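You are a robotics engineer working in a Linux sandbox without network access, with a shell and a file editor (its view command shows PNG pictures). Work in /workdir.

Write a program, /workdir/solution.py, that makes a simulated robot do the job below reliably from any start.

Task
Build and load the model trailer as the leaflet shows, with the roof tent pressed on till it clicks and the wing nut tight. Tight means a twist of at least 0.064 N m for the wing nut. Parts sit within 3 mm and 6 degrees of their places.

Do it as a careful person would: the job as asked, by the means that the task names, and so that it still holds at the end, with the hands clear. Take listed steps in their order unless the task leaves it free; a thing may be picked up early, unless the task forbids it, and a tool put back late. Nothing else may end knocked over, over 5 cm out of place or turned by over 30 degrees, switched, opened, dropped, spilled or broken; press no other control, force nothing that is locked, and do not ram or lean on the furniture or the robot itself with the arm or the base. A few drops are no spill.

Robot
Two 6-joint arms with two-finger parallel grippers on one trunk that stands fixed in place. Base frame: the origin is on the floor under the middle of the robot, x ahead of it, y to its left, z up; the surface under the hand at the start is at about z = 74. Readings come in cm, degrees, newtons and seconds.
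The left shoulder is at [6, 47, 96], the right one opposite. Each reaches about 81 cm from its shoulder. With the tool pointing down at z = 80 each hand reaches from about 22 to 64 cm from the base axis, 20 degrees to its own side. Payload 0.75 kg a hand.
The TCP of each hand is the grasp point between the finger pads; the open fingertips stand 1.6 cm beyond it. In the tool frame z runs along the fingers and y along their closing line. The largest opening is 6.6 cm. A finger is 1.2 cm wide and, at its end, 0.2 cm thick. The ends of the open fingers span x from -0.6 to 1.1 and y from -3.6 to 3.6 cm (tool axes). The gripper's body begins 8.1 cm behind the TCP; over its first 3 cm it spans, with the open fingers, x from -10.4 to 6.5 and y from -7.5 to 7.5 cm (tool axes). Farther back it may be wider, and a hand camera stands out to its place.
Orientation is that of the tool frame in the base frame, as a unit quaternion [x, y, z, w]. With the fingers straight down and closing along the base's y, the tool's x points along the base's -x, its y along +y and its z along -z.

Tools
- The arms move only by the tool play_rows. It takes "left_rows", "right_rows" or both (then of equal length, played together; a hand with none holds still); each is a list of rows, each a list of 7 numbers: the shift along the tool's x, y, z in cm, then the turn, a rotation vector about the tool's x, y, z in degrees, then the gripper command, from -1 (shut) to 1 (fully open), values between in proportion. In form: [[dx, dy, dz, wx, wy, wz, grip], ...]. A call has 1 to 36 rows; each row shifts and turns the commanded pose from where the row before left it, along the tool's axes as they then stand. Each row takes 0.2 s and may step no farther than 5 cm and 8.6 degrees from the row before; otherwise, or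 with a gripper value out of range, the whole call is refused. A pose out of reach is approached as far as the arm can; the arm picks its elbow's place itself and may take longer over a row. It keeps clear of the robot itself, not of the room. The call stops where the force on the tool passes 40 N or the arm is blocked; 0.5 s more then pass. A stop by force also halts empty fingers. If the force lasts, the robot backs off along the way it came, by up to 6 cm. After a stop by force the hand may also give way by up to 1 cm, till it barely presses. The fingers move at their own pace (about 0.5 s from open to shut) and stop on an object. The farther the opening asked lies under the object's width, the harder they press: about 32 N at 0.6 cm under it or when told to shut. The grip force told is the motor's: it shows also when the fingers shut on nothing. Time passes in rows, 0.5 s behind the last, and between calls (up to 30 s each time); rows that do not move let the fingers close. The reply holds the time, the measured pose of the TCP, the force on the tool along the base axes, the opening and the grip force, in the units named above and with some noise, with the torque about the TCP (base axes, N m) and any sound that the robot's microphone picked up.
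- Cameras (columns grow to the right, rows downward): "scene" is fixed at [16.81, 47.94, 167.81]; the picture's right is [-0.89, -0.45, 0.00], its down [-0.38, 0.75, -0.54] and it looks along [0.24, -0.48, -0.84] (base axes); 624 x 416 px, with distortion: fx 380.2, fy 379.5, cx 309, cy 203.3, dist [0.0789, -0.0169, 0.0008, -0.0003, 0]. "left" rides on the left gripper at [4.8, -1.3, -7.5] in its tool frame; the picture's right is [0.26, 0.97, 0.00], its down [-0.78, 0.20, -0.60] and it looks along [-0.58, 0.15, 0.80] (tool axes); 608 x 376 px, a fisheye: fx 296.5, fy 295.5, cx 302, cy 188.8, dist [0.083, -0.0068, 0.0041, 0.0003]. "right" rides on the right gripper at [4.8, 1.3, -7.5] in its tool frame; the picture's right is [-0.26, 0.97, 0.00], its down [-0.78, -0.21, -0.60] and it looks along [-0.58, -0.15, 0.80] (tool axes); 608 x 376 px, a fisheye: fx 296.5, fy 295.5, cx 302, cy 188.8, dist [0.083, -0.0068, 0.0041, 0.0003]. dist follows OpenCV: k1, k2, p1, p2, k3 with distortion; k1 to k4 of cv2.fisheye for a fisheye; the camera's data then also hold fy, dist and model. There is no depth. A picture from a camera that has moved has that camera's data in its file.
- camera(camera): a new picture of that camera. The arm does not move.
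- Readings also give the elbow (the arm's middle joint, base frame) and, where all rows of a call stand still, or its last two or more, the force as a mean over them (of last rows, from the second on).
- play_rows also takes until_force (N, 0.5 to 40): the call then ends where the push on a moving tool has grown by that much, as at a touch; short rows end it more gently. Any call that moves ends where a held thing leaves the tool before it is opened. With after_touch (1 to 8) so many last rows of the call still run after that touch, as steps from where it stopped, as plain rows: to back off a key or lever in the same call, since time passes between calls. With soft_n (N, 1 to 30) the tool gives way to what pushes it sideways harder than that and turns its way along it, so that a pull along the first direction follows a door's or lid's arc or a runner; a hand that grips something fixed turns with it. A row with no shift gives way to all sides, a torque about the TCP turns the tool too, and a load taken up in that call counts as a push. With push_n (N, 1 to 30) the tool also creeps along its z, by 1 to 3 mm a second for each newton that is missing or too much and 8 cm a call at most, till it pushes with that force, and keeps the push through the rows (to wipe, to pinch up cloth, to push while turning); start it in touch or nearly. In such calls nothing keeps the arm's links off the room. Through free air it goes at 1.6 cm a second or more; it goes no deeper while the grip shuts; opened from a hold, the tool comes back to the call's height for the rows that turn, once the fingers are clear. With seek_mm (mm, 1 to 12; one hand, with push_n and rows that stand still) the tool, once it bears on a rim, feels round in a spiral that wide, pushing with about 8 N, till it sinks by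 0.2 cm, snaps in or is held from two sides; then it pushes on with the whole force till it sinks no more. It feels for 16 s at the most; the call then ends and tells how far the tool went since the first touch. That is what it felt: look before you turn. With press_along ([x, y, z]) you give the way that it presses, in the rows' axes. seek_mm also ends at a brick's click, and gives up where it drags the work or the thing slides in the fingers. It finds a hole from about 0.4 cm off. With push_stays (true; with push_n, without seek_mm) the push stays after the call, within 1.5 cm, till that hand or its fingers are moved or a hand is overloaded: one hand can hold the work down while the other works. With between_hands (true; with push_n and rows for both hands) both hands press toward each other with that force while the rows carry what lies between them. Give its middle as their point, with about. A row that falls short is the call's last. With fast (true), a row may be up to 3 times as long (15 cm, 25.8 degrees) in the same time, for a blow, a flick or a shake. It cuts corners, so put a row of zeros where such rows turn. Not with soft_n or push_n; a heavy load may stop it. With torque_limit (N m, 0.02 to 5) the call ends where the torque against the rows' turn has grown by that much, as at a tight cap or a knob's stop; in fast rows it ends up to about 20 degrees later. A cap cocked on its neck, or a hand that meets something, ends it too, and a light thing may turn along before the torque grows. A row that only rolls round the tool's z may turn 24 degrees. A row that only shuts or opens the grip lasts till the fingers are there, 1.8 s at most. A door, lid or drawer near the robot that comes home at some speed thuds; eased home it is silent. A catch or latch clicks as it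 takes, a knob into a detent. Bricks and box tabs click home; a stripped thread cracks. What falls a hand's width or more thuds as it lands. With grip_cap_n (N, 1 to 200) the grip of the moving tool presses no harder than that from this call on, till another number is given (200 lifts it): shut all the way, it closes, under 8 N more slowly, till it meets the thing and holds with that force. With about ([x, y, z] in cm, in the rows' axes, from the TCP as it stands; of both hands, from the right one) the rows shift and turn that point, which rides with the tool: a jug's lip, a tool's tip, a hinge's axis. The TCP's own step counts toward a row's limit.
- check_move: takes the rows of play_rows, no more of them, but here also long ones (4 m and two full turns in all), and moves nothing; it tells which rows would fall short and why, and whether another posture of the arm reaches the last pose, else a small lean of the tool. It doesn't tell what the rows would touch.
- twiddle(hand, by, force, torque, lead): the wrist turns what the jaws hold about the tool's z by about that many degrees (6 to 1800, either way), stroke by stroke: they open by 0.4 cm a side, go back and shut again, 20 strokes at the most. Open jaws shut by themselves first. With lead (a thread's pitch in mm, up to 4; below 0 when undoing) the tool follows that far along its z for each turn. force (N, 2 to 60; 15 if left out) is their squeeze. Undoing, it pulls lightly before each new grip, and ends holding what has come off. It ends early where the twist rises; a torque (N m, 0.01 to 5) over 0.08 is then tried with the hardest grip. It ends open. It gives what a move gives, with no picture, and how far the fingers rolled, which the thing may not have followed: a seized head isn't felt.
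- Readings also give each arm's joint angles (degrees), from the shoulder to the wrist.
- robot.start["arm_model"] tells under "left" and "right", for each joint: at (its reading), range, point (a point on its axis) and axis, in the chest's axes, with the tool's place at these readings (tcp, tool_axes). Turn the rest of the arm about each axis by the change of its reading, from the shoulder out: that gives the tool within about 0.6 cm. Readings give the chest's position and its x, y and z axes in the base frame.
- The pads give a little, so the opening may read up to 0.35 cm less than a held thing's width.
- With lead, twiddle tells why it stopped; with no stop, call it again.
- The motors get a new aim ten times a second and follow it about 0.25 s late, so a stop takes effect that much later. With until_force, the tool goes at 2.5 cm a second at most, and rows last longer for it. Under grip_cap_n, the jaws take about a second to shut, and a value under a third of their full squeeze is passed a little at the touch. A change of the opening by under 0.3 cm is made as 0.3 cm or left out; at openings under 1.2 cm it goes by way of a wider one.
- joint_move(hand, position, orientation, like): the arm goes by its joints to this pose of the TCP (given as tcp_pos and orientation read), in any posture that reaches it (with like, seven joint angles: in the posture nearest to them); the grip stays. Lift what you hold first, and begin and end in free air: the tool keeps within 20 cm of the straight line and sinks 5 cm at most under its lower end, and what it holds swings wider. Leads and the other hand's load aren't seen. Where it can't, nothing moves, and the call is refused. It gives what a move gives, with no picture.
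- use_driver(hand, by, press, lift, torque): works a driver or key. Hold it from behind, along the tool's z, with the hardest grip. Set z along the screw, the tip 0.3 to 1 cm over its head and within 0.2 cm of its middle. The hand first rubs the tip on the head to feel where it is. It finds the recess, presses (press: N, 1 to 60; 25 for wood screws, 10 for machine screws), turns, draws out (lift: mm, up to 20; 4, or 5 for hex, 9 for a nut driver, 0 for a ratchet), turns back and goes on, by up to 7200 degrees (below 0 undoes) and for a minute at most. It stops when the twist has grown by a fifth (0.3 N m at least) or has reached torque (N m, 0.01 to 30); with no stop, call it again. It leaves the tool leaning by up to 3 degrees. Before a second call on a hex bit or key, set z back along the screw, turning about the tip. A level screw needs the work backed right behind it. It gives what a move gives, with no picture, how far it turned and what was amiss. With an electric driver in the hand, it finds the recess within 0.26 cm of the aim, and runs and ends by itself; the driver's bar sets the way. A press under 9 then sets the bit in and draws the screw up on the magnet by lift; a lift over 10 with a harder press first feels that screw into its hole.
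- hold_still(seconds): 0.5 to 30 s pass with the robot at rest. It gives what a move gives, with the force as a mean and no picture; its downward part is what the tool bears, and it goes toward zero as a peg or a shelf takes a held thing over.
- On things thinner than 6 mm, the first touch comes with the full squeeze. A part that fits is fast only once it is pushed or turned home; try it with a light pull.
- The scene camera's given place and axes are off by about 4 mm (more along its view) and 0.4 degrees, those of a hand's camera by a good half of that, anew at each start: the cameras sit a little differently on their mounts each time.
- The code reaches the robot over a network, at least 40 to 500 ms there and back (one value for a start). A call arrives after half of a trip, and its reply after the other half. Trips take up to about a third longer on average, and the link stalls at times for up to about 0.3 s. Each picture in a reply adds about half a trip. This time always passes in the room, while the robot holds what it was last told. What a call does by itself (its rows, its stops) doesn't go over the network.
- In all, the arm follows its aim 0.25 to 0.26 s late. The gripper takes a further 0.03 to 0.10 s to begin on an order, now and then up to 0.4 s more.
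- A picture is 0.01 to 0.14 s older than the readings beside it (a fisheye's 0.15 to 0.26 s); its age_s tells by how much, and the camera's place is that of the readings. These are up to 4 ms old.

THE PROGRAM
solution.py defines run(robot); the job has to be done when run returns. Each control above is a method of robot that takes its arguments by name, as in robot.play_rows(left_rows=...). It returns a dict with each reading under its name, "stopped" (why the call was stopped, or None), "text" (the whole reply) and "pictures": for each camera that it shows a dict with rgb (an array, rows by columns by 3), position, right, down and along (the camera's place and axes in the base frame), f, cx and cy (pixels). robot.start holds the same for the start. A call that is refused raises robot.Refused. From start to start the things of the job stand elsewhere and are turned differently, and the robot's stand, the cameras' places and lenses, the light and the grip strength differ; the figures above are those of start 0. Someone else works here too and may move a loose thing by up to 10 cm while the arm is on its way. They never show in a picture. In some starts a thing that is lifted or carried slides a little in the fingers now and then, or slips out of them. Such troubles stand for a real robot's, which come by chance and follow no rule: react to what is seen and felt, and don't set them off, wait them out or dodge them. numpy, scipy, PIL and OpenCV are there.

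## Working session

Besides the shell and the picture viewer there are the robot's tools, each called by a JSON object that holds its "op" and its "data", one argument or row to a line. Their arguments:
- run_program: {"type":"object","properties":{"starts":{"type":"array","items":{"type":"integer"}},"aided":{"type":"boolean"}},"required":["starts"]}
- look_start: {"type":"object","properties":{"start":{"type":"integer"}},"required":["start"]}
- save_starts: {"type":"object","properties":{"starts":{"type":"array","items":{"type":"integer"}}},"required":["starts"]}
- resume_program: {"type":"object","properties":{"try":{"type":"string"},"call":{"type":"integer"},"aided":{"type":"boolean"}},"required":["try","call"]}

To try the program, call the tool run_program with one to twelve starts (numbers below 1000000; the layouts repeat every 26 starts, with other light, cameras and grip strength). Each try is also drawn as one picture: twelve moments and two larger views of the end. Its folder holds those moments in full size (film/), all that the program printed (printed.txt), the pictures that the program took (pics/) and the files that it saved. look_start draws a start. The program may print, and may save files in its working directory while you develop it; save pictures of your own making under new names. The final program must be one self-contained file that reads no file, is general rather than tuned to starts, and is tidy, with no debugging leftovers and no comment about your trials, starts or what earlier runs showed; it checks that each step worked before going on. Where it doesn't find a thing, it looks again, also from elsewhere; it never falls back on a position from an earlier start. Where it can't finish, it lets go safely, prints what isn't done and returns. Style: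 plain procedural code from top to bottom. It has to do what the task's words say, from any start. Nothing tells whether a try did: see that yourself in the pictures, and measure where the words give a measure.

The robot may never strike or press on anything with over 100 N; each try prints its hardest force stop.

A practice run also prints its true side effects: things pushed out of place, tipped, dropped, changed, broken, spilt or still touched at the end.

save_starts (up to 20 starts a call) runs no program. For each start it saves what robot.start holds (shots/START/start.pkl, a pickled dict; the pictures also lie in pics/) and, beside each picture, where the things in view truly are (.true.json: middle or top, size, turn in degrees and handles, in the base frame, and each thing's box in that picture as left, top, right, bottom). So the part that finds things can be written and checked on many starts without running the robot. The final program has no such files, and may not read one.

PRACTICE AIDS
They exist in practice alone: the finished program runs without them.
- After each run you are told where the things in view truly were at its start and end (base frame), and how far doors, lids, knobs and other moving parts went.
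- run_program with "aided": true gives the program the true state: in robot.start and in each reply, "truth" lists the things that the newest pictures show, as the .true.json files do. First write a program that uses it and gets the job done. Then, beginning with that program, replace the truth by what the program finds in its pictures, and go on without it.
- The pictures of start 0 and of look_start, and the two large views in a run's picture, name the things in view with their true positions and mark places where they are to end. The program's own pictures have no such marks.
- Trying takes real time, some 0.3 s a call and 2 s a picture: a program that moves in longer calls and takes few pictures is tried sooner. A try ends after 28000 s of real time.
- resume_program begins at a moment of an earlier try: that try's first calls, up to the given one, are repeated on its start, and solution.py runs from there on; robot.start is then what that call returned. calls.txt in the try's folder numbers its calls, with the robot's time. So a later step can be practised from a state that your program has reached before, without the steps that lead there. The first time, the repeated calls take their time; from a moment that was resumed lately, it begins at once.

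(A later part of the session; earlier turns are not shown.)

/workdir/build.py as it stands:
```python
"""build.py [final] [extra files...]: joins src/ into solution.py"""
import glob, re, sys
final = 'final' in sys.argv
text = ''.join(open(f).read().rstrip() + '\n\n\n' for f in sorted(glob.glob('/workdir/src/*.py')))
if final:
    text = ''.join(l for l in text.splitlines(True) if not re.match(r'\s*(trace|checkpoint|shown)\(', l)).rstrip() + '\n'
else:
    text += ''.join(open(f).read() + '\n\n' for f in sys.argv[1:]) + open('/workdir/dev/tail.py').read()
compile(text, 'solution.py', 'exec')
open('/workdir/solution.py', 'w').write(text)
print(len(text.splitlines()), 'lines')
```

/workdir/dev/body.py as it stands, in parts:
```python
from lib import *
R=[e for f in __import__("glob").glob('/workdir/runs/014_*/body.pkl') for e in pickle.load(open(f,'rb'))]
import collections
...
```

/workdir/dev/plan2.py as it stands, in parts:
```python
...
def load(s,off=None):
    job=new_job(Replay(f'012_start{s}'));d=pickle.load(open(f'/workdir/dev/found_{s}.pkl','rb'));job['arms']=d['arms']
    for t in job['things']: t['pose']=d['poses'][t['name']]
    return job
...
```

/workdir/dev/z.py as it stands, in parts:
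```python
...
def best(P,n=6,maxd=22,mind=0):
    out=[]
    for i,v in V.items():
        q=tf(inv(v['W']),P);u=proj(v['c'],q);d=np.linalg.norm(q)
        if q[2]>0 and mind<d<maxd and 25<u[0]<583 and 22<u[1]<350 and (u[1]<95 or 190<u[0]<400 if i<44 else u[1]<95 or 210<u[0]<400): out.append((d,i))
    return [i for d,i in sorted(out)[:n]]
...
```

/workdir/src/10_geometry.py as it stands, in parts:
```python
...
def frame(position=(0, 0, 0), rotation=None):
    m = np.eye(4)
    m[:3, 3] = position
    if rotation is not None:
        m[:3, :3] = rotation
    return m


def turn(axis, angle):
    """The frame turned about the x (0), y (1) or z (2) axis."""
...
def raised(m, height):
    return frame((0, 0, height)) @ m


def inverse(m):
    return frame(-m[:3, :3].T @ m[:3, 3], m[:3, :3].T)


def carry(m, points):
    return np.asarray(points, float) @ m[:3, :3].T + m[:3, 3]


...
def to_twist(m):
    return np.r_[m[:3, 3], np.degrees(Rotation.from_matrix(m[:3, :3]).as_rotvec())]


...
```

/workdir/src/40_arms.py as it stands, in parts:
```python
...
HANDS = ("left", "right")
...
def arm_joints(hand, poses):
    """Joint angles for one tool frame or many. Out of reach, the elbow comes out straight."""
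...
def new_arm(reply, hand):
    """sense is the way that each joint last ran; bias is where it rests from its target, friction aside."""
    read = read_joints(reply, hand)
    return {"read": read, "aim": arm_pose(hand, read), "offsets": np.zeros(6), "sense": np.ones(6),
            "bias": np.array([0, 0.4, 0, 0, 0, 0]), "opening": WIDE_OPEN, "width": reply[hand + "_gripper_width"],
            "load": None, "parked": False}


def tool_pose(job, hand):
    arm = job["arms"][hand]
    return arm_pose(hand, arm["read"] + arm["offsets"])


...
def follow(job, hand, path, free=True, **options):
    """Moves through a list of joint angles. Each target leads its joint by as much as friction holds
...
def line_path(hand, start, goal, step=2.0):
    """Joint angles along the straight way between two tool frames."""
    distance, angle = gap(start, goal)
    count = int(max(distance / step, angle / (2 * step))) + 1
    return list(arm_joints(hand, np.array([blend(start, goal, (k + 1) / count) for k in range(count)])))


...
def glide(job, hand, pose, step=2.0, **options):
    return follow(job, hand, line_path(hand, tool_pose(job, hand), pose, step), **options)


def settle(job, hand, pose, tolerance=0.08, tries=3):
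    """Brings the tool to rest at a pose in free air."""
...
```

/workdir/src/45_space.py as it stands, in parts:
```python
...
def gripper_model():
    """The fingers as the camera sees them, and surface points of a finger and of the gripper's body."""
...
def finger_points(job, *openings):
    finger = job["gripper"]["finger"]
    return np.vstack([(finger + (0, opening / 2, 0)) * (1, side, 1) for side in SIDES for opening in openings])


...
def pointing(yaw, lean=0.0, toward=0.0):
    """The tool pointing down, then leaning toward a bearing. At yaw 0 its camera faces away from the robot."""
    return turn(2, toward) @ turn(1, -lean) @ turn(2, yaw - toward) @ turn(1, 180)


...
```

View /workdir/v/c.png

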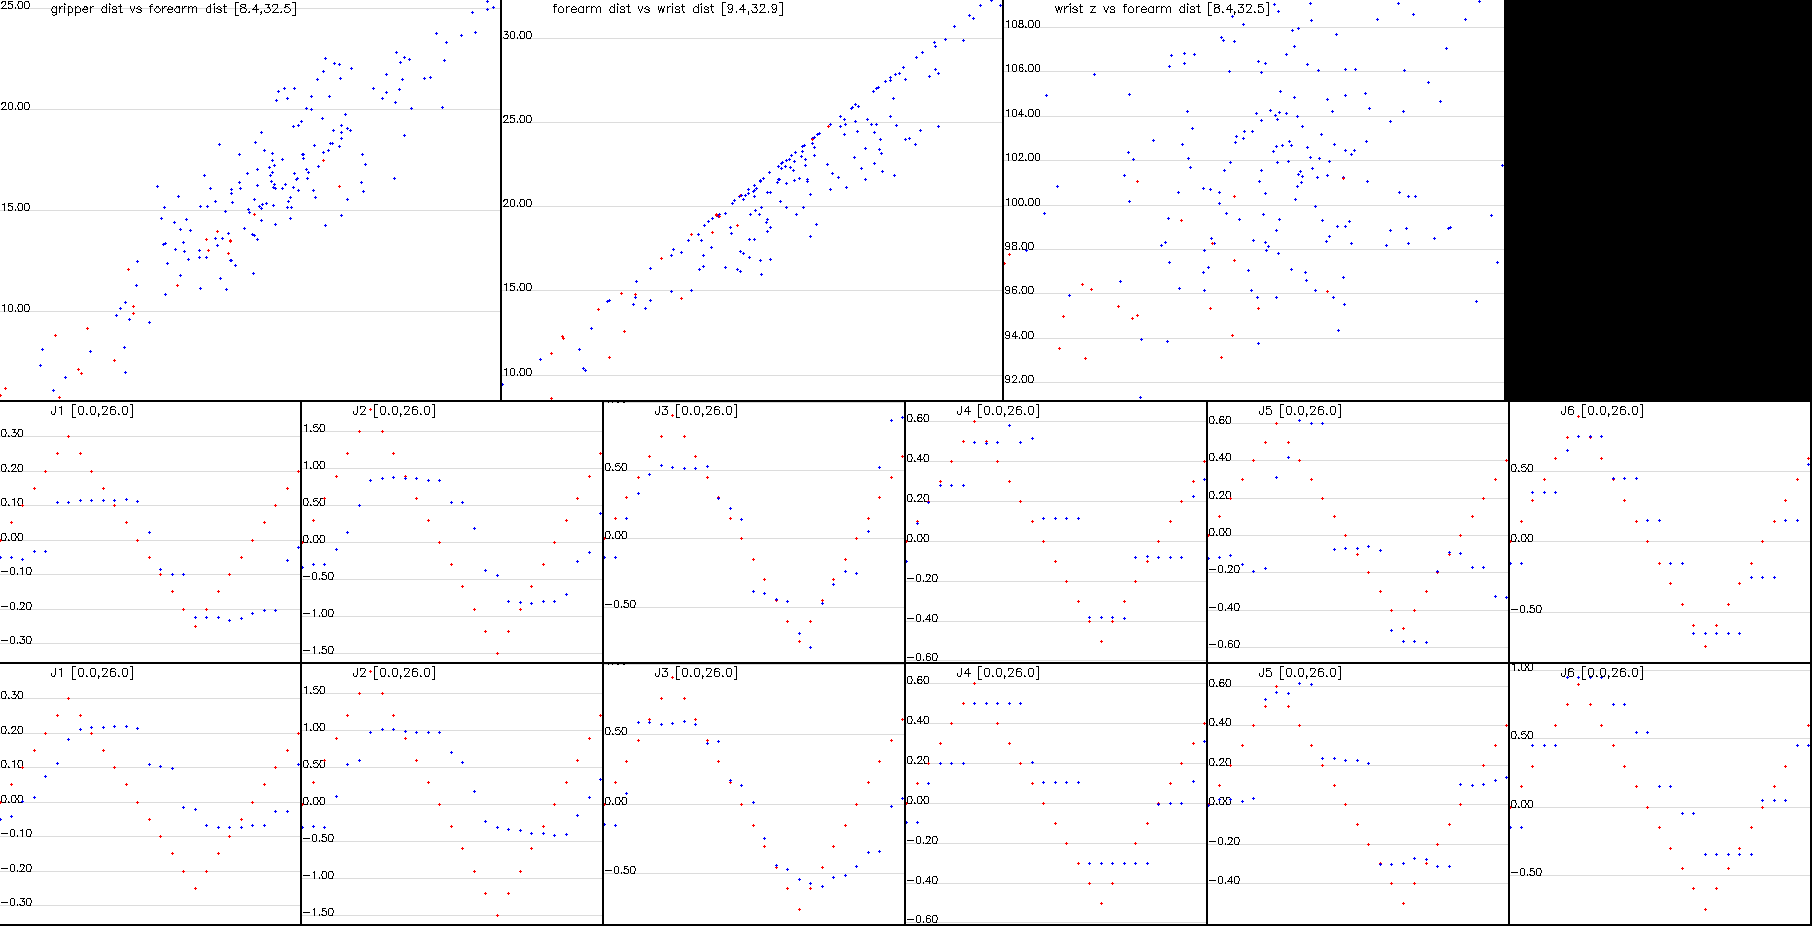

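```bash
cd /workdir/dev; cat > body2.py <<'EOF'
from lib import *
import glob
R=[e for f in glob.glob('/workdir/runs/014_*/body.pkl') for e in pickle.load(open(f,'rb'))]
R=[(p,t) for p,t in R if 'body' in t or 'every row' in t]
bad=np.array(['body' in t for p,t in R]);P=np.array([p for p,t in R])
for p,t in R:
    if 'body' in t: print(p[:3,3],'z axis',p[:3,2],'x axis',p[:3,0],t[t.index('body')+5:][:40])
g=gripper_model();pts=np.vstack([g['body'],finger_points({'gripper':g},6.6)[::5]])
axis=np.array([(0,0,-z) for z in range(0,21)])
for name,S in (('skin',pts),('axis',axis)):
    W=np.array([carry(p,S) for p in P]);best=[]
    for kind in ('box','cyl'):
      for X in np.arange(5,30,1.):
        for Z in np.arange(70,104,1.):
            a=(W[...,0] if kind=='box' else np.hypot(W[...,0],W[...,1]))-X;b=W[...,2]-Z
            d=(np.hypot(np.maximum(a,0),np.maximum(b,0))+np.minimum(np.maximum(a,b),0)).min(1)
            best.append(((d[~bad][:,None]<d[bad]).mean(),kind,X,Z,d[bad].max(),d[~bad].min()))
    print(name,*sorted(best)[:3],sep='\n')
EOF
python3 body2.py; cat > x_joint2.py <<'EOF'
def run(robot):
    global play
    job = {"robot": robot, "reply": robot.start, "arms": {h: new_arm(robot.start, h) for h in HANDS}}
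    hand = "right"
    arm = job["arms"][hand]
    out, plain = [], play
    mode = [0]
    def play(job, hand, aims, **options):
        roll = lambda aim, a: aim @ turn(2, a)
        if mode[0] == 1:
            aims = aims[:-1] + [roll(aims[-1], 0.9), aims[-1]]
        if mode[0] == 2:
            aims = aims[:-1] + [roll(aims[-1], 0.7), roll(aims[-1], -0.7), roll(aims[-1], 0.8), aims[-1]]
        if mode[0] == 3:
            aims = [roll(a, 0.5 * (-1) ** (len(aims) - k)) for k, a in enumerate(aims[:-1])] + [roll(aims[-1], 0.8), aims[-1]]
        return plain(job, hand, aims, **options)
    follow(job, "left", line_path("left", tool_pose(job, "left"), frame((32, 42, 100)) @ pointing(0)))
    pose = frame((47, -16, 90)) @ pointing(0)
    glide(job, hand, pose)
    settle(job, hand, pose)
    for mode[0] in (0, 1, 2, 3):
        random = np.random.default_rng(0)
        for k in range(9):
            goal = frame((*random.uniform(-0.3, 0.3, 2), 0)) @ pose
            for label, height in (("up", 0.8), ("again", 0.8), ("down", 0.1)):
                before = arm["read"]
                glide(job, hand, raised(goal, height), 0.4)
                out.append((mode[0], label, to_twist(inverse(raised(goal, height)) @ tool_pose(job, hand)), arm_joints(hand, arm["aim"]), before, arm["read"]))
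    _pickle.dump(out, open("joint.pkl", "wb"))
EOF
cd ..; python3 build.py dev/x_joint2.py
```

```text
[22.62  6.64 83.04] z axis [ 0.69 -0.06 -0.72] x axis [-0.32  0.87 -0.38]  short by 2.1 cm and 7.0 degrees; no cle
[ 23.26 -13.53  80.  ] z axis [ 0.64  0.07 -0.77] x axis [-0.73 -0.25 -0.63]  short by 1.5 cm and 4.0 degrees; no cle
[23.07 -4.05 82.14] z axis [ 0.3   0.27 -0.91] x axis [-0.   -0.96 -0.29]  short by 0.4 cm and 2.0 degrees; no cle
[22.58  3.03 78.35] z axis [ 0.55  0.05 -0.83] x axis [-0.23 -0.95 -0.21]  short by 4.7 cm and 17.0 degrees; no cl
[22.25 -4.58 83.25] z axis [ 0.49  0.34 -0.8 ] x axis [-0.82  0.5  -0.29]  short by 0.4 cm and 1.0 degrees; no cle
[22.45  5.07 83.13] z axis [ 0.67 -0.12 -0.73] x axis [ 0.36 -0.81  0.46]  short by 2.1 cm and 13.0 degrees; no cl
[ 21.01 -11.12  82.85] z axis [ 0.2   0.34 -0.92] x axis [-0.   -0.94 -0.35]  short by 1.3 cm and 6.0 degrees; no cle
[ 26.19 -12.69  80.58] z axis [ 0.65  0.16 -0.74] x axis [-0.17 -0.92 -0.35]  short by 1.6 cm and 8.0 degrees; no cle
[21.42 -2.82 78.72] z axis [ 0.11 -0.17 -0.98] x axis [ 0.47 -0.86  0.2 ]  short by 2.7 cm and 16.0 degrees; no cl
[ 23.73 -10.67  78.68] z axis [ 0.61 -0.33 -0.72] x axis [-0.23 -0.94  0.23]  short by 3.8 cm and 18.0 degrees; no cl
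[ 23.15 -12.95  76.38] z axis [ 0.07 -0.14 -0.99] x axis [-0.18 -0.98  0.12]  short by 1.8 cm and 7.0 degrees; no cle
[25.31  0.45 78.58] z axis [ 0.45 -0.35 -0.82] x axis [-0.3  -0.92  0.23]  short by 2.2 cm and 9.0 degrees; no cle
[24.42  2.23 77.13] z axis [ 0.45 -0.   -0.9 ] x axis [-0.51  0.82 -0.26]  short by 2.7 cm and 8.0 degrees; no cle
[ 23.29 -10.3   78.  ] z axis [ 0.15 -0.64 -0.76] x axis [-0.84  0.32 -0.43]  short by 0.4 cm and 1.0 degrees; no cle
[22.84  6.71 78.45] z axis [ 0.46  0.01 -0.89] x axis [-0.04 -1.   -0.03]  short by 4.1 cm and 15.0 degrees; no cl
[23.94  7.03 81.74] z axis [ 0.58  0.35 -0.73] x axis [-0.01 -0.9  -0.43]  short by 2.6 cm and 11.0 degrees; no cl
[22.94 -6.95 81.07] z axis [ 0.46  0.34 -0.82] x axis [-0.52 -0.65 -0.56]  short by 1.2 cm and 4.0 degrees; no cle
[24.5   3.08 78.81] z axis [ 0.63 -0.25 -0.74] x axis [-0.76 -0.43 -0.49]  short by 2.7 cm and 6.0 degrees; no cle
[22.7   0.02 82.64] z axis [ 0.38  0.02 -0.92] x axis [-0.06 -1.   -0.05]  short by 0.6 cm and 3.0 degrees; no cle
[26.87 -3.84 80.52] z axis [ 0.65 -0.16 -0.75] x axis [ 0.49 -0.66  0.57]  short by 1.4 cm and 12.0 degrees; no cl
[21.43  7.51 77.12] z axis [ 0.1   0.52 -0.85] x axis [-0.81  0.54  0.23]  short by 3.2 cm and 6.0 degrees; no cle
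skin
(np.float64(0.0015873015873015873), 'box', np.float64(15.0), np.float64(82.0), np.float64(1.8998687368697154), np.float64(1.151219415303217))
(np.float64(0.0015873015873015873), 'box', np.float64(15.0), np.float64(83.0), np.float64(1.2393629248886704), np.float64(0.15121941530321692))
(np.float64(0.0015873015873015873), 'box', np.float64(16.0), np.float64(84.0), np.float64(0.02821735520920754), np.float64(-0.8487805846967831))
axis
(np.float64(0.02253968253968254), 'box', np.float64(8.0), np.float64(83.0), np.float64(14.632989316243853), np.float64(10.596712587306012))
(np.float64(0.02253968253968254), 'box', np.float64(20.0), np.float64(90.0), np.float64(2.155298398135972), np.float64(-1.8616357937235328))
(np.float64(0.022857142857142857), 'box', np.float64(7.0), np.float64(83.0), np.float64(15.629404057058043), np.float64(11.355350864877233))
1983 lines
```

{"op": "run_program", "data": {
  "starts": [2,18]
}}

```text
start 2: the program ran to its end; ended at 181 s after 113 calls; force stops 0; side effects: none; picture: runs/016_start2/film.png
truly, at the start (base frame, cm): model water tank middle [66.5, 32.2, 75.9], turned -159.0 degrees; model cool box middle [57.0, 27.7, 76.6], turned -90.0 degrees; model tool chest middle [57.0, 20.4, 76.4], turned -90.0 degrees; model gas bottle middle [30.0, 23.3, 77.1], turned 99.0 degrees; model fuel can middle [32.1, 41.8, 76.2], turned 117.0 degrees; model mudguard middle [41.5, 32.7, 76.0], turned -90.0 degrees; long side panel middle [33.5, 9.2, 77.0], turned -90.0 degrees; short end panel middle [38.0, -29.3, 77.0], turned -90.0 degrees; rack hoop middle [47.8, -27.3, 79.8], turned -90.0 degrees; model fuel can middle [49.0, 28.9, 77.1], turned -90.0 degrees; model mudguard middle [31.7, 33.0, 75.6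], turned -2.0 degrees; long side panel middle [33.5, -11.8, 77.0], turned -90.0 degrees; short end panel middle [33.0, -29.3, 77.0], turned -90.0 degrees; rack hoop middle [43.0, -27.3, 79.8], turned -90.0 degrees; roof rack middle [56.5, -30.8, 77.6], turned -90.0 degrees; trailer spare wheel middle [40.5, 22.7, 76.1], turned -90.0 degrees
truly, at the end (base frame, cm): model water tank middle [66.5, 32.2, 75.9], turned -159.0 degrees; model cool box middle [57.0, 27.7, 76.6], turned -90.0 degrees; model tool chest middle [57.0, 20.4, 76.4], turned -90.0 degrees; model gas bottle middle [30.0, 23.3, 77.1], turned 99.0 degrees; model fuel can middle [32.1, 41.8, 76.2], turned 117.0 degrees; model mudguard middle [41.5, 32.7, 76.0], turned -90.0 degrees; long side panel middle [33.5, 9.2, 77.0], turned -90.0 degrees; short end panel middle [38.0, -29.3, 77.0], turned -90.0 degrees; rack hoop middle [47.8, -27.3, 79.8], turned -90.0 degrees; model fuel can middle [49.0, 28.9, 77.1], turned -90.0 degrees; model mudguard middle [31.7, 33.0, 75.6], turned -2.0 degrees; long side panel middle [33.5, -11.8, 77.0], turned -90.0 degrees; short end panel middle [33.0, -29.3, 77.0], turned -90.0 degrees; rack hoop middle [43.0, -27.3, 79.8], turned -90.0 degrees; roof rack middle [56.5, -30.8, 77.6], turned -90.0 degrees; trailer spare wheel middle [40.5, 22.7, 76.1], turned -90.0 degrees
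began 07:23:29
ended 07:26:07 calls 113 real 158 in robot 157 cpu 1

start 18: the program ran to its end; ended at 207 s after 113 calls; force stops 0; side effects: none; picture: runs/016_start18/film.png
truly, at the start (base frame, cm): model water tank middle [62.0, 25.2, 76.8], turned -90.0 degrees; model cool box middle [71.8, 20.8, 75.7], turned 151.0 degrees; model tool chest middle [62.0, 10.4, 76.4], turned -90.0 degrees; model gas bottle middle [45.6, 32.0, 76.2], turned -44.0 degrees; model fuel can middle [51.6, 29.1, 77.1], turned 42.0 degrees; model mudguard middle [46.5, 22.7, 76.0], turned -90.0 degrees; long side panel middle [38.5, -0.8, 77.0], turned -90.0 degrees; short end panel middle [43.0, -39.3, 77.0], turned -90.0 degrees; rack hoop middle [52.8, -37.3, 79.8], turned -90.0 degrees; model fuel can middle [54.0, 18.9, 77.1], turned -90.0 degrees; model mudguard middle [36.7, 21.7, 75.6], turned 156.0 degrees; long side panel middle [38.5, -21.8, 77.0], turned -90.0 degrees; short end panel middle [38.0, -39.3, 77.0], turned -90.0 degrees; rack hoop middle [48.0, -37.3, 79.8], turned -90.0 degrees; roof rack middle [61.5, -40.8, 77.6], turned -90.0 degrees; trailer spare wheel middle [45.5, 12.7, 76.1], turned -90.0 degrees
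truly, at the end (base frame, cm): model water tank middle [62.0, 25.2, 76.8], turned -90.0 degrees; model cool box middle [71.8, 20.8, 75.7], turned 151.0 degrees; model tool chest middle [62.0, 10.4, 76.4], turned -90.0 degrees; model gas bottle middle [45.6, 32.0, 76.2], turned -44.0 degrees; model fuel can middle [51.6, 29.1, 77.1], turned 42.0 degrees; model mudguard middle [46.5, 22.7, 76.0], turned -90.0 degrees; long side panel middle [38.5, -0.8, 77.0], turned -90.0 degrees; short end panel middle [43.0, -39.3, 77.0], turned -90.0 degrees; rack hoop middle [52.8, -37.3, 79.8], turned -90.0 degrees; model fuel can middle [54.0, 18.9, 77.1], turned -90.0 degrees; model mudguard middle [36.7, 21.7, 75.6], turned 156.0 degrees; long side panel middle [38.5, -21.8, 77.0], turned -90.0 degrees; short end panel middle [38.0, -39.3, 77.0], turned -90.0 degrees; rack hoop middle [48.0, -37.3, 79.8], turned -90.0 degrees; roof rack middle [61.5, -40.8, 77.6], turned -90.0 degrees; trailer spare wheel middle [45.5, 12.7, 76.1], turned -90.0 degrees
began 07:23:31
ended 07:26:28 calls 113 real 176 in robot 176 cpu 1
```

```bash
cd /workdir; ls; wc -l src/*; cat build.py; cat dev/tail.py
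```

```text
build.py
dev
lay.py
pics
runs
shots
solution.py
src
start0
v
  121 src/10_geometry.py
   94 src/20_shapes.py
  168 src/25_models.py
  177 src/30_vision.py
  152 src/40_arms.py
  113 src/45_space.py
  135 src/50_sight.py
  301 src/55_find.py
  131 src/60_plan.py
  303 src/70_hands.py
  111 src/80_steps.py
   58 src/90_job.py
 1864 total
"""build.py [final] [extra files...]: joins src/ into solution.py"""
import glob, re, sys
final = 'final' in sys.argv
text = ''.join(open(f).read().rstrip() + '\n\n\n' for f in sorted(glob.glob('/workdir/src/*.py')))
if final:
    text = ''.join(l for l in text.splitlines(True) if not re.match(r'\s*(trace|checkpoint|shown)\(', l)).rstrip() + '\n'
else:
    text += ''.join(open(f).read() + '\n\n' for f in sys.argv[1:]) + open('/workdir/dev/tail.py').read()
compile(text, 'solution.py', 'exec')
open('/workdir/solution.py', 'w').write(text)
print(len(text.splitlines()), 'lines')


# ---- development harness (not part of the final program) ----
import pickle as _pickle, time as _time, traceback as _traceback
np.set_printoptions(suppress=True, linewidth=220, precision=2)
_state = {"calls": 0, "t0": _time.time(), "robot": 0.0}


_trace_file = open("trace.txt", "a")


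def trace(*items):
    print(f"[{_state['calls']}]", *(f"{x:.2f}" if isinstance(x, (float, np.floating)) else x for x in items), flush=True, file=_trace_file)


def _slim(reply):
    out = dict(reply)
    out["pictures"] = {k: {a: b for a, b in p.items() if a != "rgb"} for k, p in (reply.get("pictures") or {}).items()}
    return out


class _Log:
    def __init__(self, robot):
        self.robot, self.start, self.Refused = robot, robot.start, robot.Refused
        self.file = open("log.pkl", "wb")
        _pickle.dump(("start", {}, _slim(robot.start)), self.file)

    def __getattr__(self, name):
        def call(**arguments):
            t = _time.time()
            reply = getattr(self.robot, name)(**arguments)
            _state["robot"] += _time.time() - t
            _state["calls"] += 1
            _pickle.dump((name, arguments, {**_slim(reply), "real": _time.time() - t}), self.file)
            self.file.flush()
            if reply["stopped"] or "out of reach" in reply["text"] or "ound" in reply["text"].replace("round", ""):
                trace("NOTE", name, [line for line in reply["text"].split("\n") if not line.startswith(("left", "right", "chest", "time"))])
            return reply
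        return call


def shown(view, shape, fit, label):
    with open("fits.pkl", "ab") as f:
        _pickle.dump({"call": _state["calls"], "label": label, "by": view["by"], "camera": view["camera"], "tool": view["tool"], "width": view["width"],
                      "pose": fit["pose"], "match": fit["match"], "count": fit["count"],
                      "things": {t["name"]: (t["pose"], t["seat"]) for t in _state["job"]["things"]}}, f)


_new_job = new_job


def new_job(robot):
    _state["job"] = _new_job(robot)
    return _state["job"]


def checkpoint(job, label):
    kept = {k: v for k, v in job.items() if k not in ("robot", "gripper", "things", "board", "trailer", "reply")}
    kept["arms"] = {h: {**a, "load": a["load"] and a["load"]["name"]} for h, a in job["arms"].items()}
    kept["poses"] = {t["name"]: (t["pose"], t["seat"]) for t in job["things"]}
    kept["label"] = label
    with open(f"ck_{_state['calls']}.pkl", "wb") as f:
        _pickle.dump(kept, f)
    trace("CHECKPOINT", label, "time", job["reply"]["time"], "real", _time.time() - _state["t0"])


_run = run


def run(robot):
    print("began", _time.strftime("%H:%M:%S"))
    try:
        _run(_Log(robot))
    except Exception:
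        print(_traceback.format_exc()[-400:]); trace(_traceback.format_exc())
    print("ended", _time.strftime("%H:%M:%S"), "calls", _state["calls"], "real", round(_time.time() - _state["t0"]), "in robot", round(_state["robot"]), "cpu", round(_time.process_time()))
```

```bash
cd /workdir; cat src/10_geometry.py src/20_shapes.py src/25_models.py
```

```text
import cv2
import numpy as np
from scipy.optimize import least_squares
from scipy.spatial import ConvexHull
from scipy.spatial.transform import Rotation

# ---------------------------------------------------------------------------------------------
# Frames and cameras. Lengths are in cm, angles in degrees, frames are 4 x 4 matrices.
# ---------------------------------------------------------------------------------------------


def frame(position=(0, 0, 0), rotation=None):
    m = np.eye(4)
    m[:3, 3] = position
    if rotation is not None:
        m[:3, :3] = rotation
    return m


def turn(axis, angle):
    """The frame turned about the x (0), y (1) or z (2) axis."""
    c, s = np.cos(np.radians(angle)), np.sin(np.radians(angle))
    i, j = (axis + 1) % 3, (axis + 2) % 3
    m = np.eye(4)
    m[i, i], m[i, j], m[j, i], m[j, j] = c, -s, s, c
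    return m


def flat(x, y, z, yaw=0.0):
    return frame((x, y, z)) @ turn(2, yaw)


def raised(m, height):
    return frame((0, 0, height)) @ m


def inverse(m):
    return frame(-m[:3, :3].T @ m[:3, 3], m[:3, :3].T)


def carry(m, points):
    return np.asarray(points, float) @ m[:3, :3].T + m[:3, 3]


def from_twist(d):
    return frame(d[:3], Rotation.from_rotvec(np.radians(d[3:])).as_matrix())


def to_twist(m):
    return np.r_[m[:3, 3], np.degrees(Rotation.from_matrix(m[:3, :3]).as_rotvec())]


def gap(a, b):
    """Distance and angle between two frames."""
    d = to_twist(inverse(a) @ b)
    return np.linalg.norm(d[:3]), np.linalg.norm(d[3:])


def blend(a, b, share):
    return a @ from_twist(share * to_twist(inverse(a) @ b))


def yaw_of(m):
    return np.degrees(np.arctan2(m[1, 0] - m[0, 1], m[0, 0] + m[1, 1]))


def tilt_of(m):
    return np.degrees(np.arccos(np.clip(m[2, 2], -1, 1)))


def unit(v):
    v = np.asarray(v, float)
    return v / (np.linalg.norm(v, axis=-1, keepdims=True) + 1e-12)


def skew(v):
    return np.cross(np.eye(3), v)


def adjoint(m):
    """Turns a small twist given in the frame m into the same motion in m's parent frame."""
    r = m[:3, :3]
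    return np.block([[r, np.radians(skew(m[:3, 3]) @ r)], [np.zeros((3, 3)), r]])


def spread(*sigmas):
    return np.diag(np.square(np.array(sigmas, float)))


def to_pixels(lens, p):
    """Pixels of points given in the camera's frame."""
    k = lens["dist"]
    if lens["model"] == "fisheye":
        r = np.hypot(p[..., 0], p[..., 1]) + 1e-9
        t = np.arctan2(r, p[..., 2])
        s = t * (1 + t**2 * (k[0] + t**2 * (k[1] + t**2 * (k[2] + t**2 * k[3])))) / r
        x, y = p[..., 0] * s, p[..., 1] * s
    else:
        depth = np.maximum(p[..., 2], 1e-3)
        a, b = np.clip(p[..., 0] / depth, -1.3, 1.3), np.clip(p[..., 1] / depth, -1.3, 1.3)
        r2 = a * a + b * b
        s = 1 + r2 * (k[0] + r2 * (k[1] + r2 * k[4]))
        x = a * s + 2 * k[2] * a * b + k[3] * (r2 + 2 * a * a)
        y = b * s + 2 * k[3] * a * b + k[2] * (r2 + 2 * b * b)
    return np.stack([lens["f"] * x + lens["cx"], lens["fy"] * y + lens["cy"]], -1)


def to_rays(lens, pixels):
    """Unit directions, in the camera's frame, of pixels."""
    pixels = np.asarray(pixels, float)
    x, y = (pixels[..., 0] - lens["cx"]) / lens["f"], (pixels[..., 1] - lens["cy"]) / lens["fy"]
    fisheye = lens["model"] == "fisheye"
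    k = lens["dist"][:4] if fisheye else (*lens["dist"][:2], lens["dist"][4], 0)
    d = np.hypot(x, y) + 1e-9
    t = d
    for _ in range(12):
        t = d / (1 + t**2 * (k[0] + t**2 * (k[1] + t**2 * (k[2] + t**2 * k[3]))))
    t = t if fisheye else np.arctan(t)
    return np.stack([x / d * np.sin(t), y / d * np.sin(t), np.cos(t)], -1)


# ---------------------------------------------------------------------------------------------
# Shapes: each is a set of convex solids and painted outlines, with points along its edges.
# ---------------------------------------------------------------------------------------------


def block(x0, x1, y0, y1, z0, z1, r=0.0):
    """Corners of a box whose edges are rounded by r."""
    low, high = np.minimum([x0, y0, z0], [x1, y1, z1]) + r, np.maximum([x0, y0, z0], [x1, y1, z1]) - r
    signs = np.array([(i, j, k) for i in (-1, 1) for j in (-1, 1) for k in (-1, 1)])
    bulge = unit([(1, 0, 0), (0, 1, 0), (0, 0, 1), (1, 1, 0), (1, 0, 1), (0, 1, 1)]) if r else np.zeros((1, 3))
    return np.concatenate([np.where(s > 0, high, low) + r * s * bulge for s in signs])


def slab(half_x, half_y, z0, z1, r=0.0):
    return block(-half_x, half_x, -half_y, half_y, z0, z1, r)


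def ring(x, y, z, radius, n=16):
    a = np.arange(n) * 2 * np.pi / n
    return np.c_[x + radius * np.cos(a), y + radius * np.sin(a), np.full(n, z)]


def lathe(x, y, profile, n=16):
    """A solid of revolution from (radius, height) pairs."""
    return np.concatenate([ring(x, y, z, radius, n) for radius, z in profile])


def peg(x, y, z, length, radius=0.25):
    return lathe(x, y, [(radius, z), (radius, z + 0.65 * length), (0.3 * radius, z + length)], 10)


def strut(a, b, width, z0, z1):
    side = unit([a[1] - b[1], b[0] - a[0]]) * width / 2
    return np.array([(*(np.array(p) + s * side), z) for p in (a, b) for s in (-1, 1) for z in (z0, z1)])


def circle_mark(x, y, z, radius, n=12):
    points = ring(x, y, z, radius / np.cos(np.pi / n) ** 0.67, n)
    return np.vstack([points, points[:1]]), (0, 0, 1)


def strap_marks(x, width, half_y, z0, z1):
    """Both borders of a strap that runs up one side of a body, over its top and down again."""
    marks = []
    for at in (x - width / 2, x + width / 2):
        marks.append((np.array([(at, -half_y, z1), (at, half_y, z1)]), (0, 0, 1)))
        marks += [(np.array([(at, s * half_y, z0), (at, s * half_y, z1)]), (0, s, 0)) for s in (-1, 1)]
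    return marks


def make_shape(solids, marks=(), screens=(), spacing=0.3):
    """Screens are solids that hide what lies behind them but whose own edges aren't followed."""
    planes, edges, base = [], [], 0
    for index, points in enumerate([*solids, *screens]):
        hull = ConvexHull(points)
        planes.append(np.unique(hull.equations.round(5), axis=0))
        if index >= len(solids):
            continue
        for i, (corners, others) in enumerate(zip(hull.simplices, hull.neighbors)):
            for k, j in enumerate(others):
                n1, n2 = hull.equations[i, :3], hull.equations[j, :3]
                if j > i and n1 @ n2 < 0.9998:
                    edges.append((*(base + np.delete(corners, k)), *n1, *n2, n1 @ n2 < 0.62))
        base += len(points)
    for points, normal in marks:
        edges += [(base + i, base + i + 1, *normal, *normal, True) for i in range(len(points) - 1)]
        base += len(points)
    corners = np.concatenate([*solids, *(points for points, _ in marks)])
    edges = np.array(edges, float)
    ends = edges[:, :2].astype(int)
    lengths = np.linalg.norm(corners[ends[:, 1]] - corners[ends[:, 0]], axis=1)
    counts = np.maximum(1, np.round(lengths / spacing)).astype(int)
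    which = np.repeat(np.arange(len(edges)), counts)
    share = np.concatenate([(np.arange(n) + 0.5) / n for n in counts])[:, None]
    a, b = corners[ends[which, 0]], corners[ends[which, 1]]
    bodies = [*solids, *screens]
    middles = np.array([(points.min(0) + points.max(0)) / 2 for points in bodies])
    radii = np.array([np.linalg.norm(points - middle, axis=1).max() for points, middle in zip(bodies, middles)])
    return {"points": a + share * (b - a), "steps": (b - a) / counts[which, None], "sharp": edges[which, 8] > 0,
            "normals": edges[which, 2:8].reshape(-1, 2, 3), "planes": planes, "solids": bodies,
            "middles": middles, "radii": radii}


def joined(members):
    """One shape out of several, each given with its pose."""
    whole = {"planes": [planes @ inverse(pose) for shape, pose in members for planes in shape["planes"]],
             "solids": [carry(pose, solid) for shape, pose in members for solid in shape["solids"]]}
    for key in ("points", "middles"):
        whole[key] = np.concatenate([carry(pose, shape[key]) for shape, pose in members])
    for key in ("steps", "normals"):
        whole[key] = np.concatenate([shape[key] @ pose[:3, :3].T for shape, pose in members])
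    for key in ("sharp", "radii"):
        whole[key] = np.concatenate([shape[key] for shape, _ in members])
    return whole
# ---------------------------------------------------------------------------------------------
# The kit and the gripper. A part's origin is the middle of the face that it stands on.
# Each model gives its solids, its painted outlines and its screens.
# ---------------------------------------------------------------------------------------------
SIDES = (-1, 1)
TABLE_HEIGHT, BOARD_THICK, BOARD_HALF, DECK_HEIGHT = 74.0, 0.85, (16.5, 41.0), 6.24


def pocket(x, y, z, half_x, half_y, high):
    """Four low ribs, chamfered on the inside, round the place of a part."""
    play, outer = 0.11, 0.4
    section = ((play, 0), (outer, 0), (outer, high), (0.23, high), (play, high - 0.2))
    ribs = [[(t * 0.7 * half_x, s * (half_y + d), h) for d, h in section for t in SIDES] for s in SIDES]
    ribs += [[(s * (half_x + d), t * 0.7 * half_y, h) for d, h in section for t in SIDES] for s in SIDES]
    return [np.array(rib) + (x, y, z) for rib in ribs]


def trailer_model():
    """The origin is the middle of the deck's top; y points to the hitch."""
    high, tray, bracket, tray_x, hitch_x, bracket_y = 0.5, -0.6, -1.8, 4.4, 0.68, 0.68
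    solids = [slab(6.2, 10.0, -1.2, 0), block(-tray_x, tray_x, 10, 16.6, -1.2, tray),
              block(-hitch_x, hitch_x, 20.1, 22.25, -1.6, -0.3, 0.14)]
    solids += pocket(0, 5.6, 0, 2.8, 2.1, high) + pocket(0, 0, 0, 2.7, 2.0, high)
    solids += pocket(0, -5.6, 0, 2.9, 1.7, high)
    cup_y, cup_z = 15.0, 0.05
    marks = [circle_mark(0, cup_y, cup_z, 1.17), circle_mark(0, cup_y, cup_z, 1.45)]
    screens = [lathe(0, 18.6, [(0.35, -6.2), (0.35, 0.9)], 6), lathe(0, 21.7, [(0.4, -0.5), (0.4, 0.7)], 6)]
    for s in SIDES:
        solids += pocket(s * 2.7, 12.7, tray, 0.8, 1.7, 0.48)
        solids.append(strut((s * 3.4, 16.6), (s * 0.65, 20.2), 0.7, -1.4, -1.0))
        for y in (3.3, -5.3):
            solids += [block(s * 6, s * 9.4, y - bracket_y, y + bracket_y, -2.3, bracket), peg(s * 8.0, y, bracket, 1.06, 0.22)]
        marks += [circle_mark(s * x, t * y, 0, 0.33) for t in SIDES for x, y in ((5.6, 9.4), (3.0, 9.4), (5.6, 5.5))]
        screens.append(lathe(0, 0, [(2.85, -1.1), (2.85, 1.1)], 12)[:, ::-1] + (s * 7.9, -1, -3.4))
    return solids, marks, screens


def board_model():
    """The board with its holders, and the leaflet behind it. The origin is the middle of the board's top."""
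    solids, wide = [slab(*BOARD_HALF, -BOARD_THICK, 0)], 0.8
    for x, y, half in ((-12.5, -10.05, 6.37), (-12.5, 10.97, 6.37), (-13.0, -27.55, 3.88), (-8.0, -27.55, 3.88),
                       (-3.0, -25.53, 6.49), (1.8, -25.53, 6.49)):
        solids.append(block(x - wide, x + wide, y - half, y + half, 0, 1.25))
    solids += [block(6.0, 15.0, y - 0.5, y + 0.5, 0, 1.0) for y in (-34.55, -23.53)]
    leaflet = [block(21.5 + 0.3 * z, 42, -31, 17, z, z + 4) for z in range(-1, 30, 4)]
    return solids, [], leaflet


def tank_model():
    half_y, top, cap = 2.1, 3.45, 0.68
    solids = [slab(2.8, half_y, 0, top, 0.44), lathe(0, 0, [(cap, top), (cap, 3.87)])]
    return solids, [mark for s in SIDES for mark in strap_marks(s * 1.6, 0.35, half_y + 0.03, 0.3, top + 0.02)], []


def cooler_model():
    grip, latch = 0.85, 0.3
    solids = [slab(2.7, 2.0, 0, 2.85, 0.25), slab(2.75, 2.05, 2.78, 3.42, 0.16)]
    solids += [block(s * 2.6, s * 2.76, -grip, grip, 2.0, 2.3) for s in SIDES]
    solids += [block(-latch, latch, s * 1.9, s * 2.1, 2.4, 3.1) for s in SIDES]
    return solids, [], []


def chest_model():
    solids = [slab(2.9, 1.7, 0, 2.78, 0.22), slab(1.2, 0.2, 2.75, 3.05)]
    solids += [block(t * 1.31, t * 1.89, s * 1.6, s * 1.76, 1.5, 2.4) for s in SIDES for t in SIDES]
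    return solids, [], []


def can_model():
    return [slab(1.68, 0.79, 0, 3.9, 0.22), slab(1.07, 0.18, 4.15, 4.47)], [], []


def bottle_model():
    radius, collar, top = 1.08, 0.7, 4.38
    body = lathe(0, 0, [(0.92, 0), (radius, 0.15), (radius, 2.95), (0.97, 3.3), (0.6, 3.65)], 24)
    return [body, lathe(0, 0, [(collar, 3.65), (collar, top)])], [circle_mark(0, 0, top, 0.48)], []


def mudguard_model():
    half_y, thick, foot, crown, top = 1.3, 0.23, 3.8, 2.5, 2.17
    solids, marks = [slab(crown, half_y, top - thick, top)], []
    for s in SIDES:
        solids.append(block(s * foot, s * 5.12, -half_y, half_y, 0, thick))
        slope = ((foot, thick), (foot, 0), (foot - thick, 0), (crown, top), (crown - thick, top - thick))
        solids.append(np.array([(s * x, t * half_y, z) for x, z in slope for t in SIDES]))
        marks.append(circle_mark(s * 4.3, 0, thick, 0.27))
    return solids, marks, []


def panel_model(half_x, peg_x):
    half_y, top = 0.28, 2.72
    solids = [slab(half_x, half_y, 0, top)] + [peg(s * peg_x, 0, 0, -1.1, 0.27) for s in SIDES]
    return solids, [mark for s in SIDES for mark in strap_marks(s * peg_x, 0.56, half_y + 0.01, 0, top + 0.02)], []


def side_model():
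    return panel_model(8.77, 5.5)


def end_model():
    return panel_model(4.97, 3.0)


def hoop_model():
    leg, half, under, top = 5.6, 0.43, 6.5, 7.33
    solids = [slab(leg + half, half, under, top)]
    for s in SIDES:
        solids += [block(s * (leg - half), s * (leg + half), -half, half, 0, under),
                   peg(s * leg, 0, 0, -1.1, 0.27), peg(s * 3.4, 0, top, 1.0, 0.25)]
    return solids, [], []


def rack_model():
    """The stud stands at -y, the tent's pocket at +y."""
    top, plate, inner, end, bar, stud = 0.3, 3.1, 4.85, 10.1, 8.7, 0.23
    solids = [slab(plate, bar, 0, top), lathe(0, -5.22, [(stud, top), (stud, 3.45)], 10)]
    solids += pocket(0, 3.7, top, 2.58, 4.42, 0.5)
    marks = []
    for s in SIDES:
        solids += [block(-inner, inner, s * bar, s * end, 0, top), block(s * inner, s * 5.3, -end, end, 0, 1.35)]
        solids += [block(s * plate, s * inner, t * 4.25, t * 4.8, 0, top) for t in SIDES]
        marks += [circle_mark(s * 3.4, t * 9.4, top, 0.31) for t in SIDES]
    return solids, marks, []


def tent_model():
    half_y, top, base = 2.59, 2.38, 0.55
    solids = [slab(4.35, 2.55, 0, base), slab(4.35, half_y, base, top, 0.48)]
    return solids, [mark for s in SIDES for mark in strap_marks(s * 2.4, 0.22, half_y + 0.02, 0.6, top + 0.02)], []


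def wheel_model():
    radius, side, top, shoulder = 2.83, 2.55, 2.22, 0.32
    tyre = lathe(0, 0, [(side, 0), (radius, shoulder), (radius, top - shoulder), (side, top)], 32)
    marks = [circle_mark(0, 0, top, 1.46, 24), circle_mark(0, 0, top, 0.28)]
    return [tyre], marks + [(points * (1, 1, 0), (0, 0, -1)) for points, _ in marks], []


def nut_model():
    radius, top, tip, half, ear = 0.63, 1.0, 1.51, 0.17, 1.66
    wing = ((0.6, 0.15), (tip, 0.7), (tip, ear), (1.02, ear), (0.6, top))
    solids = [lathe(0, 0, [(radius, 0), (radius, top)])]
    solids += [np.array([(s * x, t * half, z) for x, z in wing for t in SIDES]) for s in SIDES]
    return solids, [circle_mark(0, 0, top, 0.25)], []


def finger_model(side):
    """The lines of a finger that the hand's camera sees; in the tool's frame, the gripper shut."""
    def pad(x, z):
        return x, side * (0.17 - 0.099 * z), z

    face = np.array([pad(1.86, -3.3), pad(0.92, 1.66), pad(-0.09, 1.67), pad(-2.28, -4.39)])
    slot = np.array([pad(1.12, -4.43), pad(0.27, -0.12), pad(-1.57, -5.2)])
    screws = [np.array([pad(x, z) for x, z, _ in circle_mark(at, -6.17, 0, 0.1, 8)[0]]) for at in (1.26, 0.06)]
    back = np.array([(0.9, side * 0.26, 1.58), (1.51, side * 1.54, -1.44)])
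    return [], [(line, (0, -side, 0)) for line in (face, slot, *screws)] + [(back, (1, 0, 0))], []


def finger_solids(side):
    def pad(x, z, depth=0.0):
        return x, side * (0.17 - 0.1 * z + depth), z

    wedge = [pad(0.92, 1.66), pad(-0.09, 1.66), pad(2.1, -4.4), pad(-2.55, -5.1),
             pad(0.9, 1.6, 0.2), pad(-0.09, 1.6, 0.2), pad(1.95, -3.4, 1.9), pad(-2.2, -4.6, 2.0)]
    bulge = [(x, side * y, z) for x, z, _ in ring(1.75, -4.9, 0, 1.1, 10) for y in (0.6, 2.75)]
    return [np.array(wedge), np.array(bulge), block(-2.3, 2.0, side * 0.7, side * 2.8, -7.2, -4.6)]
```

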